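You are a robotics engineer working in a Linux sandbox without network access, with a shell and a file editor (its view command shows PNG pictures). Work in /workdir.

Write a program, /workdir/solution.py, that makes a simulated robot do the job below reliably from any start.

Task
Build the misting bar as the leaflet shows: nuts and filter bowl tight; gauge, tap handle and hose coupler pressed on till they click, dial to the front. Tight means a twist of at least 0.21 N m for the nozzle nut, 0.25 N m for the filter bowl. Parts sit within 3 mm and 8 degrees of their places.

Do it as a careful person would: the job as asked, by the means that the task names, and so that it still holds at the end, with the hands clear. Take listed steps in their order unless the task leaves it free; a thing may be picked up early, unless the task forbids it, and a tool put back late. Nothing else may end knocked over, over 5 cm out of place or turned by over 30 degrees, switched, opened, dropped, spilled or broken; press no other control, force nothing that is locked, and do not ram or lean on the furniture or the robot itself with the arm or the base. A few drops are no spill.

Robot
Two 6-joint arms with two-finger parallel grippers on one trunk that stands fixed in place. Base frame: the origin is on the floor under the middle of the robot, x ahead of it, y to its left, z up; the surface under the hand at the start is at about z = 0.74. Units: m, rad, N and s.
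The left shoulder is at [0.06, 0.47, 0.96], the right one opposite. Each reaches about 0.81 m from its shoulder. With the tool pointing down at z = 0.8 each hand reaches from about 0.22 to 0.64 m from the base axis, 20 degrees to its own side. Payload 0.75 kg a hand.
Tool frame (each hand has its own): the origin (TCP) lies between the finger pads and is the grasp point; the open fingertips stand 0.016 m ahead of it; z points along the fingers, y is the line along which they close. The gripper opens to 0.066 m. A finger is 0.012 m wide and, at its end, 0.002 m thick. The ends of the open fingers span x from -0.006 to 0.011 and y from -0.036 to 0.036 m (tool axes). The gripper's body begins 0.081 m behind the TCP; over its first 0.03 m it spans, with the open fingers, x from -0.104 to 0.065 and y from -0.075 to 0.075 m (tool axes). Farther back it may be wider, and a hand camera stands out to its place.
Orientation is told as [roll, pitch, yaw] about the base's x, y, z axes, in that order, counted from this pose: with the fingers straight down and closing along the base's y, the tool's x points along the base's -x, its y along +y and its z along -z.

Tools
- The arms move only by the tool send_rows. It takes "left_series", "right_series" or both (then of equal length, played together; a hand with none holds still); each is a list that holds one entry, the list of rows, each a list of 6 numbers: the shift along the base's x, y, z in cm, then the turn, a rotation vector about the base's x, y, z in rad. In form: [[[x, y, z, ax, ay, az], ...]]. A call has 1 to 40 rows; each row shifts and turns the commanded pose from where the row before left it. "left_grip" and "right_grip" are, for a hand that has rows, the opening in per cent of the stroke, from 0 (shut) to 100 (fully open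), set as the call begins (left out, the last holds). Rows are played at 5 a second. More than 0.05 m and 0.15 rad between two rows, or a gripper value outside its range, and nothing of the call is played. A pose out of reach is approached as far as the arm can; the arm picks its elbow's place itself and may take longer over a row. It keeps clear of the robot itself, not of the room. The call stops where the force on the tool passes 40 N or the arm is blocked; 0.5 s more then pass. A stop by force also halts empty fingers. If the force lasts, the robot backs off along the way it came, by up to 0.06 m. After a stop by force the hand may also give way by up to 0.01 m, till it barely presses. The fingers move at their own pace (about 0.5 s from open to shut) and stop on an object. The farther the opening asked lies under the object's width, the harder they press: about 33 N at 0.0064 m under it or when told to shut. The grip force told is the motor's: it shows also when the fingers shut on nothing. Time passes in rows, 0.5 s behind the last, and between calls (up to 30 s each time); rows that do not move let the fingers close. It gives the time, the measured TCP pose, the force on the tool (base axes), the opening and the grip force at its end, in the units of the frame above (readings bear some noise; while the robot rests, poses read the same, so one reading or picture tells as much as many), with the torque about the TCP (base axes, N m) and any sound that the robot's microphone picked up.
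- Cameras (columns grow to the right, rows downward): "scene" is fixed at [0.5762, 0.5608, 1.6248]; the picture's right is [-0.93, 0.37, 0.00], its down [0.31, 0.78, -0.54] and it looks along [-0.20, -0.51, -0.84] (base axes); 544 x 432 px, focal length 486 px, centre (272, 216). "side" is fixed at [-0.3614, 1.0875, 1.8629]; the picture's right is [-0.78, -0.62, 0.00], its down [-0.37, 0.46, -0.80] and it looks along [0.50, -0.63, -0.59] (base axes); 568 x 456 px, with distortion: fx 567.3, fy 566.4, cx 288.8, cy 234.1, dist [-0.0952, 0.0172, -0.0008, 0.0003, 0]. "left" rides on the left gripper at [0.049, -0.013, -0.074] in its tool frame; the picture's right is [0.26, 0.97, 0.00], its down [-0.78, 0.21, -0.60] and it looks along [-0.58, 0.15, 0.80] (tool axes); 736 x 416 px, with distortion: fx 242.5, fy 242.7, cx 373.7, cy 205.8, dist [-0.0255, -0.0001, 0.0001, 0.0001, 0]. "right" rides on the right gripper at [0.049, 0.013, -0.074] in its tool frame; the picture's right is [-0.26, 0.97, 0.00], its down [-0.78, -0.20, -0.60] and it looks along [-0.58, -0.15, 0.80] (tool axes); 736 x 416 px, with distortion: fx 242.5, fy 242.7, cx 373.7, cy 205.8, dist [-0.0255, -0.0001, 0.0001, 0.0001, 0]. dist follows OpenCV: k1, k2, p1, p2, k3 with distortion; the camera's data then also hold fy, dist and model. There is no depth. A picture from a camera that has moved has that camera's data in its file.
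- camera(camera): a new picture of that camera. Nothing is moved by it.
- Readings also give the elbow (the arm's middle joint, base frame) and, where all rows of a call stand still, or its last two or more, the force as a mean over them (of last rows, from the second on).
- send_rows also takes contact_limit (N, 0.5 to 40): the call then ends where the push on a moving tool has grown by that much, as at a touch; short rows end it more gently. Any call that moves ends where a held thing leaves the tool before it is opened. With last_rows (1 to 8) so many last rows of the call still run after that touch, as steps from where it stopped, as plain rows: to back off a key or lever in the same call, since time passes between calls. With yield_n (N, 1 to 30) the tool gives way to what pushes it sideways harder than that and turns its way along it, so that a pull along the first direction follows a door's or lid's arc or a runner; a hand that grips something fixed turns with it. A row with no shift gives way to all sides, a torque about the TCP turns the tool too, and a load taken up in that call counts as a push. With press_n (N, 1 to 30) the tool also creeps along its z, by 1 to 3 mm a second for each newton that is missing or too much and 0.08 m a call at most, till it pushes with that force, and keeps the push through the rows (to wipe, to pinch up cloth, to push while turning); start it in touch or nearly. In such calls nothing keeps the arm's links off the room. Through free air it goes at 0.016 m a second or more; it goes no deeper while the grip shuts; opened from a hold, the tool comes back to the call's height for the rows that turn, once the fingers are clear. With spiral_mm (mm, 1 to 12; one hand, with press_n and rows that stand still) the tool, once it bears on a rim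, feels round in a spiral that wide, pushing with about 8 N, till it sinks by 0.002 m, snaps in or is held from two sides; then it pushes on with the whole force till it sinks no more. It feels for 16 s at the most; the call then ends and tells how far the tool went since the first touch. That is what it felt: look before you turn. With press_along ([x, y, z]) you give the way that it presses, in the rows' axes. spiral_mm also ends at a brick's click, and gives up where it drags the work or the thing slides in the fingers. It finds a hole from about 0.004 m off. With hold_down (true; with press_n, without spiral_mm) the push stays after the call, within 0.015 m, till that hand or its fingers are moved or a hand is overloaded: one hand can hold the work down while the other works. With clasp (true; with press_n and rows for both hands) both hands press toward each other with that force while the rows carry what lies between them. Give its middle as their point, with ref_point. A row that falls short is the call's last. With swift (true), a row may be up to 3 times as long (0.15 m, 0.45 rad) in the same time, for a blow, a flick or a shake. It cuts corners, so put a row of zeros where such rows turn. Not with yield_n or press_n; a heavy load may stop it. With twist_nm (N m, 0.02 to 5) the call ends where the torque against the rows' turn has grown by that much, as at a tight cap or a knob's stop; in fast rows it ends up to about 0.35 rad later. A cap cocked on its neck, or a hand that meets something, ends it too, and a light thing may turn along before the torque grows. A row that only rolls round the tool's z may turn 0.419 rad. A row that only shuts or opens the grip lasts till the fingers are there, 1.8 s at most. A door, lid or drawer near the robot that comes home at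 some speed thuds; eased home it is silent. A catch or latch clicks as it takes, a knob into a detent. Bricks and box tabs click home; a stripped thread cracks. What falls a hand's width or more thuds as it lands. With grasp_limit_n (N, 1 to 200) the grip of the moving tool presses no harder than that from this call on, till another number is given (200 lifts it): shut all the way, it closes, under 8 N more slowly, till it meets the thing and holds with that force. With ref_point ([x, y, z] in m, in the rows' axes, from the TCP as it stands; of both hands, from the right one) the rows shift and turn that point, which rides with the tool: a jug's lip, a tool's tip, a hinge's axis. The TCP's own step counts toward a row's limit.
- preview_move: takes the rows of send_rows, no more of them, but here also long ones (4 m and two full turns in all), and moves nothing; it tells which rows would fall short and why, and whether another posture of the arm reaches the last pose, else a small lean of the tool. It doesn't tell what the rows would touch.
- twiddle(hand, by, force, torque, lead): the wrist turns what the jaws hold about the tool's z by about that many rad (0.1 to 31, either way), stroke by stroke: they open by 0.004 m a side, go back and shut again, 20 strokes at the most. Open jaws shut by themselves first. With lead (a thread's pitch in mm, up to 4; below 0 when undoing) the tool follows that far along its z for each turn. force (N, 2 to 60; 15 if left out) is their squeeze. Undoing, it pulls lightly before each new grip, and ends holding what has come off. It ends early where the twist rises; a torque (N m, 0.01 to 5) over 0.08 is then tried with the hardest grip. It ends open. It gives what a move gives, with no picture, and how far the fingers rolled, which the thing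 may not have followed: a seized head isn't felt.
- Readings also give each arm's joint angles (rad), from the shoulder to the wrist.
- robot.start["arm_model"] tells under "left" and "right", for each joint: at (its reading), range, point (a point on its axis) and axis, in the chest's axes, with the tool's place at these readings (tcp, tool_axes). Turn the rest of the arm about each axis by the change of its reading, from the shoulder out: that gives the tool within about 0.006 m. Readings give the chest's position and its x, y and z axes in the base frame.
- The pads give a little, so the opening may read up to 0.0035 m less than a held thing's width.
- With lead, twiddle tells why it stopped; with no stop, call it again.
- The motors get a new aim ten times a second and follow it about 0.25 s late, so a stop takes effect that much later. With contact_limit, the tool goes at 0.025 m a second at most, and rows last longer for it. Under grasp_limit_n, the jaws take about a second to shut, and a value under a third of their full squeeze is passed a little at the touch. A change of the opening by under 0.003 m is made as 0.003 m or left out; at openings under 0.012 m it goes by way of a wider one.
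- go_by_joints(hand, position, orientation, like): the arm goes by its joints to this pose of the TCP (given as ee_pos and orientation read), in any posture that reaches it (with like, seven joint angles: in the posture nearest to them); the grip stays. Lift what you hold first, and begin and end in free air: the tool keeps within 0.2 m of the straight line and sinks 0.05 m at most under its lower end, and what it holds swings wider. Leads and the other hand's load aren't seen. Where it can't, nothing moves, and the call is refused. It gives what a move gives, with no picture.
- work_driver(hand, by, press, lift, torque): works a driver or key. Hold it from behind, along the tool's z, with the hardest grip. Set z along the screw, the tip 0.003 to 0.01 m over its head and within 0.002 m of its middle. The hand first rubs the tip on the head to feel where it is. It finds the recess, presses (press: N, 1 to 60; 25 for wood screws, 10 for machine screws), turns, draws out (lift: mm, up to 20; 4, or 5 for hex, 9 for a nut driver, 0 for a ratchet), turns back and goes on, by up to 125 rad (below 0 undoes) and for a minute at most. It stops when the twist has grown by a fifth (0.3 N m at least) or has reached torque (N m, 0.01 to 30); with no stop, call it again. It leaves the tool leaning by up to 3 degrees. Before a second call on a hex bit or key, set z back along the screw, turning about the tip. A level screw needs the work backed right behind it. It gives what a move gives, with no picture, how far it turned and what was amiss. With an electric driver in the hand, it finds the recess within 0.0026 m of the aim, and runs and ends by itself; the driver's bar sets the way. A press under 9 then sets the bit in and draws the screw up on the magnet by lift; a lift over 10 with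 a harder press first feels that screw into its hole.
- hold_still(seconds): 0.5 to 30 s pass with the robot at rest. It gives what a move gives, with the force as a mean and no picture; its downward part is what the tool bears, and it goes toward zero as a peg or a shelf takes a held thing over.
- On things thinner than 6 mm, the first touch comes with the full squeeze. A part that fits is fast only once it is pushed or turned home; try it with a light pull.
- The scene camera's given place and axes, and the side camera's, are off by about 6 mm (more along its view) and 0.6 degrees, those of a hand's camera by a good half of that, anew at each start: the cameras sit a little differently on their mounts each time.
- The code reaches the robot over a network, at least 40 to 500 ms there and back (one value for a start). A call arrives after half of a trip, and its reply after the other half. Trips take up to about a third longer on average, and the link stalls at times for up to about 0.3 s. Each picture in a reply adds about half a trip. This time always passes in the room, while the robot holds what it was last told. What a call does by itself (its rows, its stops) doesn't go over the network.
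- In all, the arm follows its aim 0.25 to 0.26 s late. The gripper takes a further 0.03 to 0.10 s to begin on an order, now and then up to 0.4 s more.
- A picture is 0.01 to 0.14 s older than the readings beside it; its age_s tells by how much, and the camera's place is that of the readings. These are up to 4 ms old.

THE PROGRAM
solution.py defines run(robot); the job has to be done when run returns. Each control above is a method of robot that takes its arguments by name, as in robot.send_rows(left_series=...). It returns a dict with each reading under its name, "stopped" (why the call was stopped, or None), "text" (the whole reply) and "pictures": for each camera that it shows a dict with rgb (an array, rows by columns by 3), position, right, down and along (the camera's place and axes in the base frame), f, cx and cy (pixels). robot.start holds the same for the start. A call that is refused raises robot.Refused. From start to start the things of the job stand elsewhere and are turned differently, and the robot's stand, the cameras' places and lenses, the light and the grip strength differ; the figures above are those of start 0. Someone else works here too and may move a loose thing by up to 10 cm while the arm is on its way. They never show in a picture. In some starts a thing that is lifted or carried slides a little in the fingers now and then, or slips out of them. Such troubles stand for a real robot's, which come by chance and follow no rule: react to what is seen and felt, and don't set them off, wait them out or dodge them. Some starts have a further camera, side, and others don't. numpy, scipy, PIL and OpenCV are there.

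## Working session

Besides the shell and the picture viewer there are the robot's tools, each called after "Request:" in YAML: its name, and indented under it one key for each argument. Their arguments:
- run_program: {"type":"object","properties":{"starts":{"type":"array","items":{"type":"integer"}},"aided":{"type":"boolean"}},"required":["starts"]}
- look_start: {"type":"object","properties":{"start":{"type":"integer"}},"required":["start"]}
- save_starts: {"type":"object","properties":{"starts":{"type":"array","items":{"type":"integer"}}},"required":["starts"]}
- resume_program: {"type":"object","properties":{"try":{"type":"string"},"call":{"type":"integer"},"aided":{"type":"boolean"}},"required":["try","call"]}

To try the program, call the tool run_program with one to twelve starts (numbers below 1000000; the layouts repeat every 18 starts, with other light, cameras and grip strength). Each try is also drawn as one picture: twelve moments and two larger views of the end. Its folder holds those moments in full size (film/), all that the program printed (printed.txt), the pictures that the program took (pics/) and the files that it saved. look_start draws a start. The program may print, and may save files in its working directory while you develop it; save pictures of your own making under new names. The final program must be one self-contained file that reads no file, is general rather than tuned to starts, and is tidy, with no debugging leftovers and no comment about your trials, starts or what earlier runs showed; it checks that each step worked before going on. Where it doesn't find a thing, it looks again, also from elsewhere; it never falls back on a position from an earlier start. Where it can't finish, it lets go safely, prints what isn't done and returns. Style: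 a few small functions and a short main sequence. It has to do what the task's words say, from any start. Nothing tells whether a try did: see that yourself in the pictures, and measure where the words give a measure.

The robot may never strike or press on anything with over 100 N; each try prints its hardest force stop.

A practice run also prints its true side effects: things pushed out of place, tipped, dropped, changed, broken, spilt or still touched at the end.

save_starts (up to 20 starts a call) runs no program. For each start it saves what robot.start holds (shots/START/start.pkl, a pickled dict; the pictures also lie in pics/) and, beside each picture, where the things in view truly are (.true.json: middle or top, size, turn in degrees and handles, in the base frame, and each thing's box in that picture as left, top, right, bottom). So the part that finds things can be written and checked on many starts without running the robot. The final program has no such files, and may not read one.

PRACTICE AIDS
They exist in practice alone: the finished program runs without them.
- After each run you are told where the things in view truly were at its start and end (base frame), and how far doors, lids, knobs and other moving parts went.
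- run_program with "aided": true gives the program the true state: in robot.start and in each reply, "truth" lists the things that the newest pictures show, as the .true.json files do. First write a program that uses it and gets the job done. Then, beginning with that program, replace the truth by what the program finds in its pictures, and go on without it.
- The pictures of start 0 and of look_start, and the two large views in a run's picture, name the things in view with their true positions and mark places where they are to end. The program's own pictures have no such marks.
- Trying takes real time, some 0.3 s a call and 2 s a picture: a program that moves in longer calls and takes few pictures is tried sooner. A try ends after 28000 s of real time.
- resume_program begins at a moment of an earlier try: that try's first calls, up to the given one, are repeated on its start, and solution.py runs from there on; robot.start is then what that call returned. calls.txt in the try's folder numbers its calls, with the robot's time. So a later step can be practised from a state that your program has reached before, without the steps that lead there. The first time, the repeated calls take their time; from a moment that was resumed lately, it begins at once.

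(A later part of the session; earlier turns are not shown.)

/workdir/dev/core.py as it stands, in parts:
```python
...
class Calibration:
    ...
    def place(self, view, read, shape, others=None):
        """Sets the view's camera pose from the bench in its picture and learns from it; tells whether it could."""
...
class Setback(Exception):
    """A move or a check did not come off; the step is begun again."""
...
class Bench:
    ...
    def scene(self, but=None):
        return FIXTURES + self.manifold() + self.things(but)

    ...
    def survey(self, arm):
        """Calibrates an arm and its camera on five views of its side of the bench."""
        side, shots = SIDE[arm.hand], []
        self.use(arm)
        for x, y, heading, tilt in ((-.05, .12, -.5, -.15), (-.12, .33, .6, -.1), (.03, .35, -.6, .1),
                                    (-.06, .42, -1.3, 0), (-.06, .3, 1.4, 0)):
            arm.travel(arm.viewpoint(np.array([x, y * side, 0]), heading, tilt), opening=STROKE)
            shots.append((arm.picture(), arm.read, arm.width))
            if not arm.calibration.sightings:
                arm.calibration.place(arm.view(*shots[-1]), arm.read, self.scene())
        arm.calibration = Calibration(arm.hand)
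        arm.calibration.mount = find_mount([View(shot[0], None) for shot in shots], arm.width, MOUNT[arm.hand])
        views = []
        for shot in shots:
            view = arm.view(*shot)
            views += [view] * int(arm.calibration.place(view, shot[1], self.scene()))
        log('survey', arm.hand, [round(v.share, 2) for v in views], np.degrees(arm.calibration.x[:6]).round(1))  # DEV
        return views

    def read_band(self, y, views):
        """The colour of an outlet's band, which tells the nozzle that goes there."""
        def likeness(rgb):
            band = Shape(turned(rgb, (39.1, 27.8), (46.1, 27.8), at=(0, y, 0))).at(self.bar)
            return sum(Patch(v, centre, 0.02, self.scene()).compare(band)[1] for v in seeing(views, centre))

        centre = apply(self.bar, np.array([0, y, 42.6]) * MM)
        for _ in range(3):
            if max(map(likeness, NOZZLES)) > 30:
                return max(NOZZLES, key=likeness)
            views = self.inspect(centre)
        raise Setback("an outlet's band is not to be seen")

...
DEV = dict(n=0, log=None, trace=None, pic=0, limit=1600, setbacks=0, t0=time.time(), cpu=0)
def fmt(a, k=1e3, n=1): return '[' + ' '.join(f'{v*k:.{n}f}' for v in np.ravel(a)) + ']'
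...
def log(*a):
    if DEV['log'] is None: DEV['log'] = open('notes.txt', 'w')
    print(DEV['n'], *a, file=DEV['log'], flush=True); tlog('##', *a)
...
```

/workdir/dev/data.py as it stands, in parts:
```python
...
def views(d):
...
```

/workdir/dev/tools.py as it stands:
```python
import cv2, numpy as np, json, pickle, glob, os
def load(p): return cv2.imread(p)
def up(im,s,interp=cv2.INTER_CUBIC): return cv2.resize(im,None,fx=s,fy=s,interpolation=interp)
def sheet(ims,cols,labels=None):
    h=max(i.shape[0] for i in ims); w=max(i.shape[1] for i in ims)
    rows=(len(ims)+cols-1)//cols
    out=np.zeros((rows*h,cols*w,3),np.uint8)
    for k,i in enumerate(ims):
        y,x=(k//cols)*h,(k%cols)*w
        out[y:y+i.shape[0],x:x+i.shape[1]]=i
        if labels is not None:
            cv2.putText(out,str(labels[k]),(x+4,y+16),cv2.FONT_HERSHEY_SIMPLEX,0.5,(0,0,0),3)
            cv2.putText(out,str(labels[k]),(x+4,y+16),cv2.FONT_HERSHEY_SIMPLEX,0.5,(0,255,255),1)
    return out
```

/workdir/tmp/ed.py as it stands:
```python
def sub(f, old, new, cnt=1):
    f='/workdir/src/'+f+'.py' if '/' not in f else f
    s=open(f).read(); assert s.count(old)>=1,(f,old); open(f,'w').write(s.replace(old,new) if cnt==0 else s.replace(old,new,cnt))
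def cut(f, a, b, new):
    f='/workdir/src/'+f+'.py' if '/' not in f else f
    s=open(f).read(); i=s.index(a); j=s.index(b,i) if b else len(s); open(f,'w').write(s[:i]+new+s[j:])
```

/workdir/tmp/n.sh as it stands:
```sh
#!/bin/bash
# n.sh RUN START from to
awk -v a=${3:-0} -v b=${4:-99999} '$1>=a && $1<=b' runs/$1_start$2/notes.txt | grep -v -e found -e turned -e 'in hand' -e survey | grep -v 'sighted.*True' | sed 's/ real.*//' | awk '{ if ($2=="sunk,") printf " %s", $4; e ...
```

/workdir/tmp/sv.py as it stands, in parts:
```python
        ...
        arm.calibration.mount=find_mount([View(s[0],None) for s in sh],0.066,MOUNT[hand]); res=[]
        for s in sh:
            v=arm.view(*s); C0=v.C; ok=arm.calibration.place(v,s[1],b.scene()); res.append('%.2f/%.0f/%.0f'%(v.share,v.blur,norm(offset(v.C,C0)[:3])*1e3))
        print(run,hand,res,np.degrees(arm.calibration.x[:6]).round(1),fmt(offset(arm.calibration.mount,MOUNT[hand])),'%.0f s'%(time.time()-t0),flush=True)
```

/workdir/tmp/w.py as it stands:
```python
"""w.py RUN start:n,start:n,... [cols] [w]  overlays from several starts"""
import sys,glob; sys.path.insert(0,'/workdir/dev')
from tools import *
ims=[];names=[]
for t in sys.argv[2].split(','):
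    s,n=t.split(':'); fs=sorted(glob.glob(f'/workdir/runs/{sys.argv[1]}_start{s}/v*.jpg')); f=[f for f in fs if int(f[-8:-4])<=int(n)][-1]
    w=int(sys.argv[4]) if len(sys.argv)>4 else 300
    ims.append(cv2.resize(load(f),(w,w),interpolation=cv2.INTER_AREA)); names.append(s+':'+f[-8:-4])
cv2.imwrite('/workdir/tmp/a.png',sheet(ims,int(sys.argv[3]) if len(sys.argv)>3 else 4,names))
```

View /workdir/tmp/a.png

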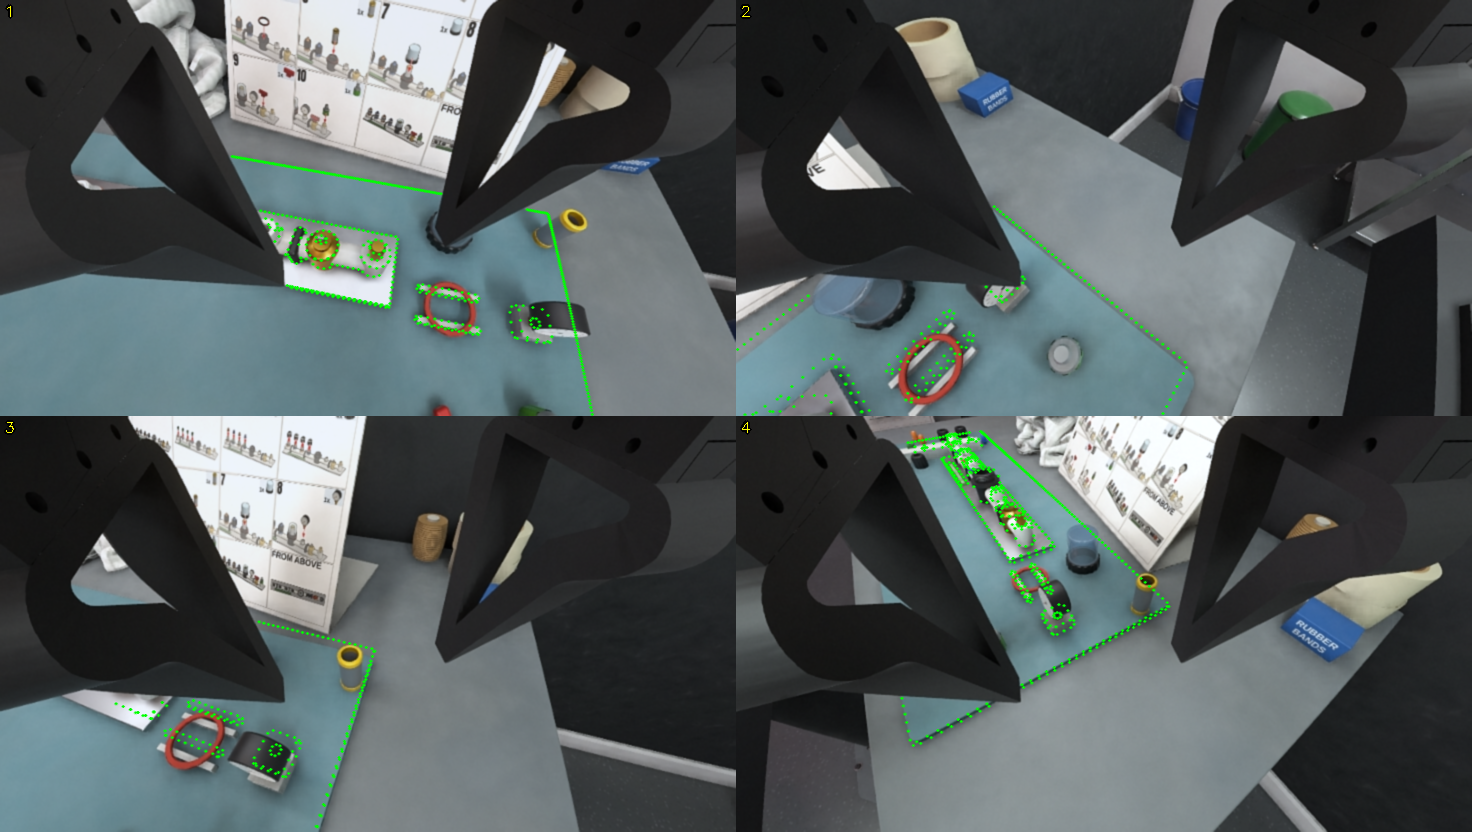

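```bash
cd /workdir/tmp; python - <<'E'
from ed import *
cut('h_bench',"        views = []\n        for shot in shots:","    def read_band",'''        views = {}
        for k, shot in 2 * list(enumerate(shots)):
            view = arm.view(*shot)
            if k not in views and arm.calibration.place(view, shot[1], self.scene()):
                views[k] = view
        log('survey', arm.hand, fmt([v.share for v in views.values()], 1, 2), np.degrees(arm.calibration.x[:6]).round(1))  # DEV
        if len(views) < 3:
            raise Setback(f'the {arm.hand} camera does not make out the bench')
        return list(views.values())

''')
sub('/workdir/tmp/sv.py',"""        for s in sh:
            v=arm.view(*s); C0=v.C; ok=arm.calibration.place(v,s[1],b.scene()); res""","""        done=set()
        for k,s in 2*list(enumerate(sh)):
            if k in done: continue
            v=arm.view(*s); C0=v.C; ok=arm.calibration.place(v,s[1],b.scene()); ok and done.add(k); res""")
E
cd ..; python tmp/sv.py 027_8 | cut -c1-150; tmp/n.sh 027 24 660 900; awk '$1>=672 && $1<=745' runs/027_start24/trace.txt | cut -c1-170
```

```text
027_8 right ['0.74/231/93', '0.00/27/0', '0.00/30/0', '0.65/37/15', '0.78/4/2', '0.66/3/1', '0.60/2/0'] [-0.1 -0.3  0.1 -1.  -1.4  4.1] [-2.9 0.4 0.2 
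027_8 left ['0.79/231/96', '0.82/35/4', '0.78/3/0', '0.73/3/1', '0.77/2/0'] [-0.1 -0.3  0.  -2.1 -0.1  1.2] [-7.1 5.2 5.5 -1.7 3.8 3.9] 2 s

674 sealing ring direct right cost 0.2 lean 12 w [4.0] [-29.9 -300.2 9.6] tilt 0 dir -109 yaw 0 -> [-2.0 -33.8 63.5] tilt 0 dir -39 yaw 30 [-2.1]
741    sighted 0.00 0.0 [0.8 -0.1 3.1 -18.1 0.1 0.1] z [59.1]
741 SETBACK the sealing ring does not sit in its place
748    sighted 0.00 0.0 [0.1 -0.3 4.4 6.4 -4.4 -0.0] z [60.4]
748 SETBACK the sealing ring cannot be reached
755    sighted 0.00 0.0 [1.0 -1.2 3.5 -9.0 -41.8 0.1] z [59.5]
755 sealing ring direct right cost 2.5 lean 24 w [4.0] [51.2 -46.6 6.1] tilt 0 dir 28 yaw 76 -> [-1.9 -33.9 63.5] tilt 0 dir -55 yaw 30
759 SETBACK the sealing ring is not where it was seen
766    sighted 0.00 0.0 [-0.1 0.5 6.3 -22.0 -46.0 0.0] z [62.3]
766 SETBACK the sealing ring cannot be reached
773    sighted 0.00 0.0 [0.2 -0.5 5.3 -13.2 -35.4 -0.1] z [61.3]
773 SETBACK the sealing ring cannot be reached
773 ABORT setbacks
672 l 2  e [1.1 -2.0 3.2] [-2 -12 -5] z 59.6 w 46.5 F [1.5 -2.2 0.4] T [-0.05 -0.01 0.00] 
673 l 4  e [-0.1 -0.3 1.9] [-4 -1 2] z 87.7 w 46.5 F [0.2 -0.4 -2.1] T [-0.04 -0.05 -0.01] 
674    look bar 0.57 375 [-2.1 1.2] [4.1] cam 0.57
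674    fit nozzle nut share 0.70 gain 0.74 good 0.83 [0.1 0.1 -4.6] [-3 -14 0]
674    fit nozzle nut share 0.70 gain 0.74 good 0.83 [0.1 0.1 0.1] [-3 -14 0]
674 ##    sighted 0.70 True [0.1 0.1 0.0 -2.8 -14.0 0.0] z [50.9]
674 ## == STEP 12 sealing ring real 1785 cpu 284
674 ## sealing ring direct right cost 0.2 lean 12 w [4.0] [-29.9 -300.2 9.6] tilt 0 dir -109 yaw 0 -> [-2.0 -33.8 63.5] tilt 0 dir -39 yaw 30
675 l 25  e [1.2 -0.2 -1.3] [-9 2 -4] z 270.9 w 66.0 F [-0.7 -0.5 -2.3] T [0.06 -0.04 0.00] 
676 r 17  e [-0.6 -2.2 0.7] [-3 4 -10] z 56.4 w 19.1 F [0.7 0.4 2.4] T [-0.02 0.06 -0.01] 
677    look bar 0.54 88 [-2.0 1.9] [7.2] cam 0.49
677    fit sealing ring share 0.90 gain 0.97 good 0.97 [-0.5 0.4 0.3] [-2 1 0]
678 r 3  e [0.3 -0.6 -0.4] [-4 1 -7] z 33.4 w 19.1 F [-2.1 -1.4 0.2] T [0.00 0.08 -0.06] 
679    look bar 0.54 60 [-2.0 1.9] [7.2] cam 0.45
679    fit sealing ring share 0.93 gain 0.97 good 0.97 [-0.5 0.1 0.1] [2 7 -0]
680 r 3  e [1.2 0.3 1.0] [-2 -2 -2] z 20.3 w 19.1 F [-2.0 -0.3 1.8] T [-0.05 0.09 0.06] 
681 r 1  e [-0.2 -0.2 0.1] [1 0 0] z 21.2 w 19.1 F [-2.0 -0.9 -1.4] T [0.08 -0.09 -0.02] 
682 r 2  e [0.9 -0.5 0.9] [-1 -1 -1] z 12.6 w 19.1 F [-1.8 0.0 0.7] T [0.01 0.11 -0.06] 
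683 r 2  e [0.4 -0.3 0.9] [-1 -0 -1] z 12.6 w 5.3 F [-2.4 -0.5 1.0] T [-0.02 0.05 -0.01] 
684 r 4  e [0.2 0.5 1.4] [3 -6 4] z 46.2 w 5.3 F [0.1 0.3 -2.7] T [0.02 -0.10 0.01] 
685 r 20  e [1.2 -0.6 0.7] [3 -7 -1] z 78.4 w 4.3 F [-0.9 -0.6 0.7] T [-0.02 0.09 0.02] 
686 r 1  e [0.5 0.7 -0.8] [4 -5 4] z 75.9 w 4.3 F [1.5 0.9 0.8] T [0.02 0.07 -0.08] 
687    look bar 0.49 368 [-2.9 1.8] [6.4] cam 0.60
687    fit sealing ring share 0.81 gain 0.89 good 0.89 [-0.6 -1.1 -0.2] [-4 -3 -2]
687    fit sealing ring share 0.84 gain 0.88 good 0.89 [-0.6 -1.0 -0.2] [-1 -16 -3]
687    fit sealing ring share 0.83 gain 0.89 good 0.89 [-0.6 -1.0 -0.2] [-1 -17 -4]
687 ##    in hand 0.81 [1.1 -0.6 -0.0 4.7 -0.4 0.6]
688 r 1  e [-0.1 -0.1 -0.4] [-4 3 -1] z 70.6 w 4.3 F [0.9 1.4 1.3] T [-0.12 0.05 0.01] 
689 r 3  e [0.4 0.1 1.0] [2 -2 0] z 67.2 w 4.3 F [-4.0 -3.8 0.2] T [0.07 -0.05 0.03] 
690 r 3  e [0.3 0.1 -1.0] [2 -2 0] z 67.2 w 4.3 F [1.2 1.1 0.5] T [-0.04 0.06 -0.01] 
691 r 3  e [-0.8 2.0 0.1] [4 -0 0] z 64.1 w 4.3 F [-1.3 -1.7 2.0] T [-0.01 0.04 -0.02] 
691 ##    sunk, left [-2.1]
692 r 2  e [-4.4 8.4 2.9] [14 -4 11] z 61.2 w 19.1 F [-2.8 -4.7 2.0] T [0.05 -0.03 0.03] 
693 r 4  e [-0.6 -0.4 -0.1] [1 1 3] z 91.4 w 19.1 F [-0.5 0.2 -2.9] T [0.05 -0.07 -0.01] 
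694    look bar 0.64 395 [-2.1 1.2] [7.6] cam 0.67
694    fit sealing ring share 0.88 gain 0.96 good 0.96 [1.6 -3.0 -0.4] [297 197 0]
694    fit sealing ring share 0.88 gain 0.96 good 0.96 [1.6 -2.9 9.5] [297 194 -2]
694 ##    sighted 0.88 True [1.6 -3.0 0.0 296.8 196.6 0.3] z [55.5]
695 r 10  e [0.7 -1.1 1.0] [2 -2 -1] z 82.0 w 45.2 F [-0.8 0.3 1.0] T [-0.05 0.11 0.05] 
696 r 1  e [-0.5 -0.6 -1.6] [1 1 1] z 76.6 w 45.2 F [-0.2 0.6 1.2] T [-0.04 0.09 -0.02] 
697 r 1  e [0.1 0.3 2.7] [1 1 0] z 72.3 w 45.2 F [4.0 3.3 -1.0] T [-0.03 0.01 -0.04] 
698 r 1  e [-0.5 0.3 -0.3] [1 1 0] z 75.3 w 45.2 F [0.8 0.3 -1.7] T [0.04 0.01 -0.01] 
699 r 3  e [-0.5 -0.2 -0.1] [-2 3 -1] z 72.3 w 45.2 F [0.7 0.4 1.3] T [-0.05 0.08 0.03] 
700 r 3  e [0.1 0.5 -0.0] [2 -1 -1] z 69.5 w 45.2 F [-1.1 -1.3 0.8] T [0.01 0.04 0.03] 
701 r 3  e [-0.1 0.0 0.5] [2 -1 -1] z 66.2 w 45.2 F [-0.1 -0.2 1.2] T [-0.06 0.11 0.03] 
702 r 3  e [1.2 0.1 1.9] [-0 -3 4] z 62.1 w 45.2 F [1.0 0.8 0.1] T [0.05 -0.09 -0.03] 
703 r 3  e [-0.9 -1.7 -0.4] [-5 1 3] z 61.7 w 45.2 F [-1.9 -1.6 0.7] T [-0.07 0.06 0.01] 
704 r 3  e [0.4 -0.2 -0.3] [-2 -1 3] z 58.8 w 45.2 F [2.1 1.7 0.0] T [-0.01 0.07 -0.03] 
705 r 3  e [-0.5 0.1 -0.8] [-0 4 -3] z 56.5 w 45.2 F [-0.9 -0.2 1.9] T [0.01 -0.04 -0.01] 
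706 r 3  e [-1.1 -0.1 -3.5] [-1 4 5] z 56.5 w 45.5 F [-4.7 -4.2 3.1] T [-0.08 -0.02 -0.08] 
707 r 4 p10 e [-0.6 -0.1 -0.7] [2 5 -12] z 55.7 w 45.2 F [5.2 4.9 11.3] T [-0.32 -0.08 0.04] 
708 r 6  e [-0.1 0.4 0.8] [2 1 1] z 99.2 w 45.2 F [0.1 0.2 -2.4] T [0.05 -0.10 -0.02] 
709    look bar 0.59 508 [-1.4 1.4] [7.9] cam 0.59
709    fit sealing ring share 0.90 gain 0.96 good 0.96 [0.3 -3.1 -0.4] [332 132 -0]
709    fit sealing ring share 0.92 gain 0.95 good 0.95 [0.3 -3.1 9.6] [331 131 -0]
709 ##    sighted 0.92 True [0.3 -3.1 0.0 330.6 130.7 -0.5] z [55.5]
710 r 11  e [-0.1 0.5 0.6] [-1 3 0] z 82.4 w 45.2 F [0.6 0.0 1.0] T [-0.02 0.09 0.03] 
711 r 1  e [-0.8 -1.0 -2.4] [-6 6 -1] z 77.4 w 45.2 F [0.4 0.1 1.0] T [-0.12 0.04 0.01] 
712 r 1  e [-0.3 -0.6 -0.3] [-4 4 -1] z 75.3 w 45.2 F [-2.1 -2.1 0.4] T [0.04 -0.05 -0.01] 
713 r 1  e [-0.3 -0.6 -0.1] [-3 3 -1] z 75.1 w 45.2 F [-1.8 -2.0 0.1] T [0.09 -0.03 -0.01] 
714 r 1  e [0.2 0.3 -0.8] [2 -1 -0] z 75.8 w 45.2 F [1.4 0.9 0.2] T [-0.04 0.09 -0.01] 
715 r 3  e [0.7 0.7 0.7] [3 -1 -2] z 71.5 w 45.2 F [0.7 0.6 1.3] T [-0.07 0.10 0.00] 
716 r 3  e [0.5 0.3 0.8] [2 -3 -0] z 68.7 w 45.2 F [-4.1 -3.9 0.0] T [0.00 -0.08 0.00] 
717 r 3  e [1.1 1.0 1.7] [2 -3 -3] z 65.1 w 45.2 F [1.3 1.4 1.1] T [-0.08 0.06 -0.03] 
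718 r 3  e [-0.7 -0.3 0.3] [1 -1 -3] z 63.7 w 45.2 F [-3.4 -3.1 0.4] T [0.03 0.00 0.00] 
719 r 3  e [0.5 0.6 1.0] [2 -1 -3] z 60.2 w 45.2 F [2.6 2.2 -0.5] T [-0.03 0.00 0.01] 
720 r 3  e [-0.5 -0.2 -0.1] [2 3 -3] z 58.6 w 45.2 F [-2.3 -2.1 0.4] T [-0.08 0.07 -0.03] 
721 r 3  e [-0.7 -0.6 -1.2] [-3 5 1] z 56.9 w 45.5 F [-0.6 -0.8 3.5] T [-0.08 -0.07 0.01] 
722 r 3  e [-0.8 -0.5 -3.7] [-4 4 1] z 56.7 w 45.5 F [-0.5 -0.4 6.3] T [-0.28 0.06 -0.04] 
723 r 4 p10 e [-0.7 -0.2 -1.4] [0 3 -8] z 56.4 w 45.2 F [4.0 3.4 10.8] T [-0.29 -0.02 0.06] 
724 r 6  e [-0.3 -0.6 1.2] [-0 1 4] z 98.8 w 45.2 F [1.1 -0.1 -1.9] T [0.02 -0.06 -0.03] 
725    look bar 0.59 650 [-1.8 1.5] [7.7] cam 0.60
725    fit sealing ring share 0.88 gain 0.96 good 0.96 [0.8 -3.4 -0.6] [341 124 -1]
725    fit sealing ring share 0.31 gain 0.66 good 0.76 [0.4 -2.7 5.7] [147 71 1]
725 ##    sighted 0.88 True [0.8 -3.4 0.0 341.2 123.5 -0.7] z [55.3]
726 r 9  e [1.2 -0.2 -1.8] [-2 -2 -7] z 84.8 w 45.2 F [0.6 -0.1 2.2] T [-0.09 0.11 0.00] 
727 r 1  e [1.6 0.2 -0.7] [-1 -4 -4] z 75.7 w 45.2 F [0.5 0.9 1.1] T [-0.04 0.08 0.01] 
728 r 1  e [0.4 0.6 0.5] [1 -1 -1] z 74.5 w 45.2 F [-4.6 -3.9 0.1] T [-0.02 0.00 0.02] 
729 r 1  e [-0.8 -0.5 -1.2] [-1 0 5] z 76.2 w 45.2 F [1.9 1.2 0.1] T [-0.10 0.04 0.03] 
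730 r 1  e [-0.3 0.3 0.1] [2 1 1] z 74.9 w 45.2 F [4.1 4.7 -0.8] T [0.04 0.03 0.01] 
731 r 3  e [-0.1 0.1 1.3] [2 1 1] z 71.0 w 45.2 F [1.1 0.6 0.8] T [-0.07 0.07 -0.01] 
732 r 3  e [0.0 0.1 -0.5] [1 -1 1] z 70.0 w 45.2 F [-0.1 -0.6 0.7] T [-0.08 0.02 0.03] 
733 r 3  e [0.8 0.5 1.8] [2 -3 0] z 64.9 w 45.2 F [0.3 0.5 1.0] T [-0.06 0.05 0.02] 
734 r 3  e [0.0 -0.0 0.1] [-2 2 -0] z 63.9 w 45.2 F [0.6 0.6 0.7] T [-0.03 0.10 -0.01] 
735 r 3  e [0.6 0.6 1.1] [4 -3 -1] z 60.1 w 45.2 F [-3.7 -3.3 0.7] T [-0.01 0.03 0.01] 
736 r 3  e [1.1 1.1 2.1] [3 -3 5] z 56.4 w 45.2 F [-1.4 -1.1 1.3] T [0.05 -0.06 0.02] 
737 r 3  e [-0.0 -0.4 -0.8] [-2 2 -2] z 56.5 w 45.2 F [-3.2 -2.8 1.2] T [-0.07 0.06 0.03] 
738 r 3  e [-1.4 -0.2 -2.9] [-0 8 -2] z 55.9 w 45.2 F [-0.4 -0.4 1.5] T [-0.02 0.04 0.03] 
739 r 4 p10 e [-0.8 3.1 2.8] [9 -3 2] z 52.1 w 45.5 F [0.4 0.0 7.8] T [0.19 0.02 0.04] 
740 r 6  e [-1.4 -0.1 1.1] [4 -2 7] z 98.9 w 45.2 F [0.6 0.8 -1.8] T [0.01 -0.10 0.00] 
741    look bar 0.45 499 [-2.3 1.0] [6.1] cam 0.53
741    fit sealing ring share 0.05 gain -0.81 good 0.06 [0.8 -0.1 3.1] [-18 0 0]
741    fit sealing ring share 0.03 gain -0.88 good 0.01 [-0.1 -0.3 -0.7] [1 -2 -0]
741 ##    sighted 0.00 0.0 [0.8 -0.1 3.1 -18.1 0.1 0.1] z [59.1]
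741 ## SETBACK the sealing ring does not sit in its place
742 r 3  e [-1.6 -0.4 -1.9] [-1 1 6] z 102.1 w 45.2 F [1.8 1.3 -1.2] T [0.02 -0.10 -0.03] 
743 r 2  e [-1.3 -1.4 -2.2] [-3 -0 0] z 102.5 w 57.4 F [3.3 3.3 -0.9] T [-0.08 0.05 0.00] 
744 r 5  e [0.5 1.0 2.5] [2 -1 -4] z 145.0 w 57.4 F [0.1 0.1 -1.3] T [0.07 -0.13 0.00] 
745 r 8  e [0.8 -0.7 -1.9] [-1 1 1] z 174.9 w 66.0 F [-3.1 -3.6 -1.3] T [0.02 -0.09 -0.03] 
```

```bash
cd /workdir; python tmp/w.py 027 24:687,24:694,24:709,24:725,24:741,30:745,22:608,15:848 4 380; grep -A1 -h "fit sealing ring" runs/027_start{15,22,30}/trace.txt | grep sighted
```

```text
848 ##    sighted 0.88 True [-1.1 0.2 0.0 -15.6 -3.2 -0.0] z [47.6]
608 ##    sighted 0.92 True [0.3 -0.3 0.0 -1.8 -2.9 -0.0] z [47.5]
732 ##    sighted 0.88 True [-1.2 -0.5 0.0 109.2 -291.4 -1.2] z [54.6]
745 ##    sighted 0.90 True [-0.6 -1.0 0.0 -28.1 3.6 0.0] z [48.2]
```

View /workdir/tmp/a.png

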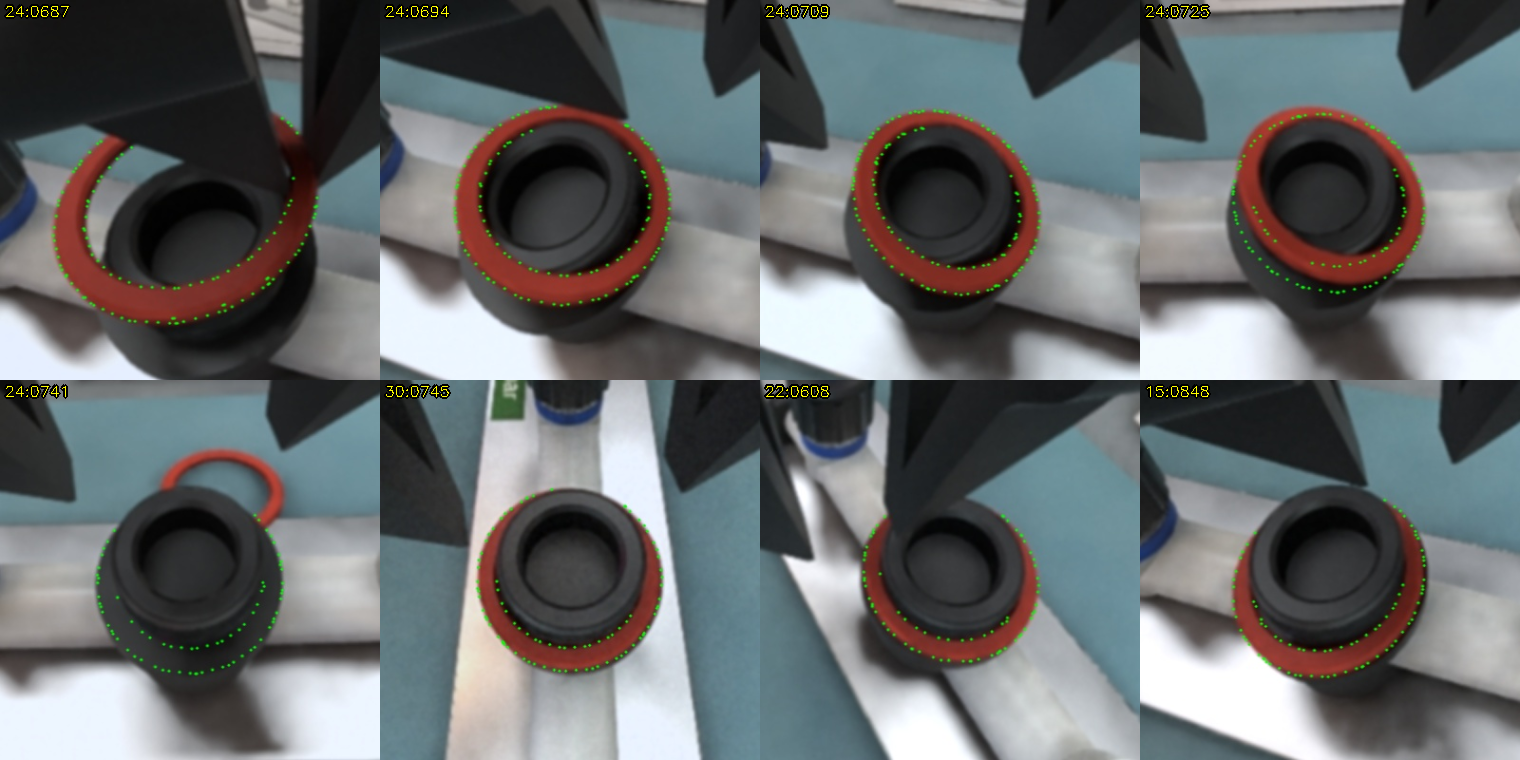

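```bash
cd /workdir; awk '$1>=99 && $1<=168' runs/027_start30/trace.txt | grep -v -e 'look bar' | cut -c1-150 | awk 'NR<=24 || (NR>=62)' | head -64; python tmp/w.py 027 30:101,30:104,30:118,30:134,30:162,15:216,15:204,15:252 4 380
```

```text
99    fit tip strainer share 0.82 gain 0.93 good 0.94 [-0.0 0.1 1.2] [-4 -10 -0]
99 ##    sighted 0.82 True [-0.0 0.1 1.2 -4.4 -9.9 -0.0] z [41.1]
99 ## == STEP 3 tip strainer real 346 cpu 94
99 ## tip strainer direct left cost 2.9 lean 34 w [18.9] [55.2 285.0 2.5] tilt 0 dir -177 yaw -0 -> [-0.4 37.9 42.0] tilt 0 dir -58 yaw -45
100 l 18  e [-0.9 1.2 -1.8] [1 8 0] z 66.1 w 33.8 F [-0.1 0.4 1.3] T [0.02 0.02 0.05] 
101    fit tip strainer share 0.85 gain 0.93 good 0.93 [0.3 -0.1 -0.0] [-1 -6 0]
102 l 3  e [-0.2 0.9 -0.7] [-3 3 2] z 44.2 w 33.8 F [-2.1 1.3 1.6] T [0.06 0.01 0.05] 
103    fit tip strainer share 0.86 gain 0.93 good 0.93 [-0.0 -0.0 0.1] [0 -4 -0]
104 l 3  e [-0.1 -0.4 0.3] [-3 3 0] z 33.4 w 33.8 F [-2.7 0.9 0.7] T [0.01 0.04 0.05] 
105 l 2  e [1.2 -1.1 0.6] [-6 2 2] z 26.5 w 33.8 F [-1.9 2.0 1.5] T [0.06 0.02 0.08] 
106 l 2  e [0.9 -0.0 0.7] [-3 2 2] z 26.4 w 29.9 F [-3.8 2.2 1.3] T [0.19 0.00 0.08] 
106 ## SETBACK the tip strainer was missed
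107 l 3  e [0.9 -0.0 0.7] [-3 2 2] z 26.4 w 29.9 F [-5.9 3.2 3.3] T [0.01 0.07 -0.04] 
108 l 2  e [-0.2 -0.5 0.6] [-0 2 2] z 26.4 w 41.8 F [-2.6 1.8 1.4] T [-0.03 -0.05 -0.07] 
109 l 5  e [-0.1 -0.7 0.9] [1 -1 -6] z 70.5 w 41.8 F [0.0 0.7 -2.5] T [-0.06 -0.03 -0.05] 
110 l 17  e [1.8 1.3 -3.3] [10 0 6] z 180.9 w 65.9 F [-3.7 2.5 -0.7] T [-0.02 -0.11 0.02] 
112 l 16  e [1.6 0.7 -6.1] [5 4 14] z 183.7 w 65.9 F [-4.9 3.3 -1.3] T [-0.03 -0.14 0.00] 
113 ## found tip strainer 249 [55.1 284.8 2.8] tilt 0 dir -162 yaw -0
113 ## tip strainer direct left cost 3.7 lean 34 w [18.9] [55.1 284.8 2.8] tilt 0 dir -162 yaw 180 -> [-0.3 37.8 42.0] tilt 0 dir -58 yaw 150
114 l 39  e [-0.6 2.6 -0.1] [1 -0 1] z 64.7 w 33.8 F [-0.1 -1.0 1.5] T [0.04 0.06 0.06] 
115    fit tip strainer share 0.83 gain 0.78 good 0.80 [0.3 0.1 0.1] [-2 -11 -0]
116 l 3  e [1.1 0.4 -0.4] [-6 -7 -0] z 44.2 w 33.8 F [-2.3 1.7 0.8] T [0.03 0.05 0.02] 
117 l 1  e [-0.2 0.8 -0.3] [-4 -3 2] z 44.2 w 33.8 F [0.3 -1.0 0.2] T [0.06 0.03 0.06] 
118    fit tip strainer share 0.79 gain 0.77 good 0.80 [0.1 -0.0 0.2] [-3 -6 0]
153 l 2  e [-1.8 0.6 -0.4] [-1 9 -1] z 27.5 w 41.8 F [-2.6 1.3 2.2] T [0.02 0.03 0.03] 
154 l 5  e [-1.2 0.6 0.5] [2 2 -2] z 72.0 w 41.8 F [1.0 -0.3 -2.3] T [-0.06 -0.01 -0.11] 
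155 l 20  e [1.6 2.6 -3.5] [20 1 15] z 181.1 w 65.9 F [-3.8 1.3 -1.3] T [-0.03 -0.09 0.06] 
157 l 16  e [1.6 1.1 -3.8] [15 2 18] z 181.5 w 65.9 F [-3.0 1.9 -1.6] T [-0.08 -0.05 0.00] 
158 ## found tip strainer 252 [55.2 285.0 2.6] tilt 0 dir -168 yaw -0
158 ## tip strainer direct left cost 4.3 lean 34 w [18.9] [55.2 285.0 2.6] tilt 0 dir -168 yaw -0 -> [-0.1 38.1 42.0] tilt 0 dir -51 yaw -45
159 l 16  e [-0.2 2.2 -1.4] [3 3 6] z 67.8 w 28.8 F [1.2 0.3 1.8] T [0.02 0.06 0.06] 
160    fit tip strainer share 0.86 gain 0.92 good 0.92 [0.4 -0.0 -0.1] [1 -7 -0]
161 l 3  e [0.3 1.1 0.2] [2 -2 9] z 45.3 w 28.8 F [-1.9 1.0 1.2] T [0.05 0.07 0.06] 
162    fit tip strainer share 0.88 gain 0.93 good 0.93 [0.1 -0.0 0.0] [-1 -4 0]
163 l 1  e [0.4 -0.1 0.8] [-1 -3 -1] z 34.9 w 28.8 F [-2.5 1.7 1.1] T [0.04 0.09 0.08] 
164 l 2  e [-1.0 0.1 -0.3] [-1 1 -1] z 29.4 w 28.8 F [-2.1 1.5 1.0] T [0.04 0.02 0.05] 
165 l 2  e [-1.7 0.6 -0.7] [5 5 -0] z 29.8 w 17.6 F [-2.1 1.1 1.5] T [0.09 0.08 0.02] 
166 l 4  e [-0.5 0.4 0.1] [2 1 4] z 64.7 w 17.6 F [-0.4 0.6 -2.1] T [-0.07 -0.05 -0.09] 
167 l 17  e [2.8 3.4 -4.0] [12 2 10] z 102.6 w 17.6 F [0.7 -0.4 1.6] T [0.05 0.07 -0.02] 
168 l 1  e [2.1 1.5 -2.0] [2 -1 5] z 96.6 w 17.6 F [-3.5 3.6 0.7] T [0.03 0.03 0.00] 
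```

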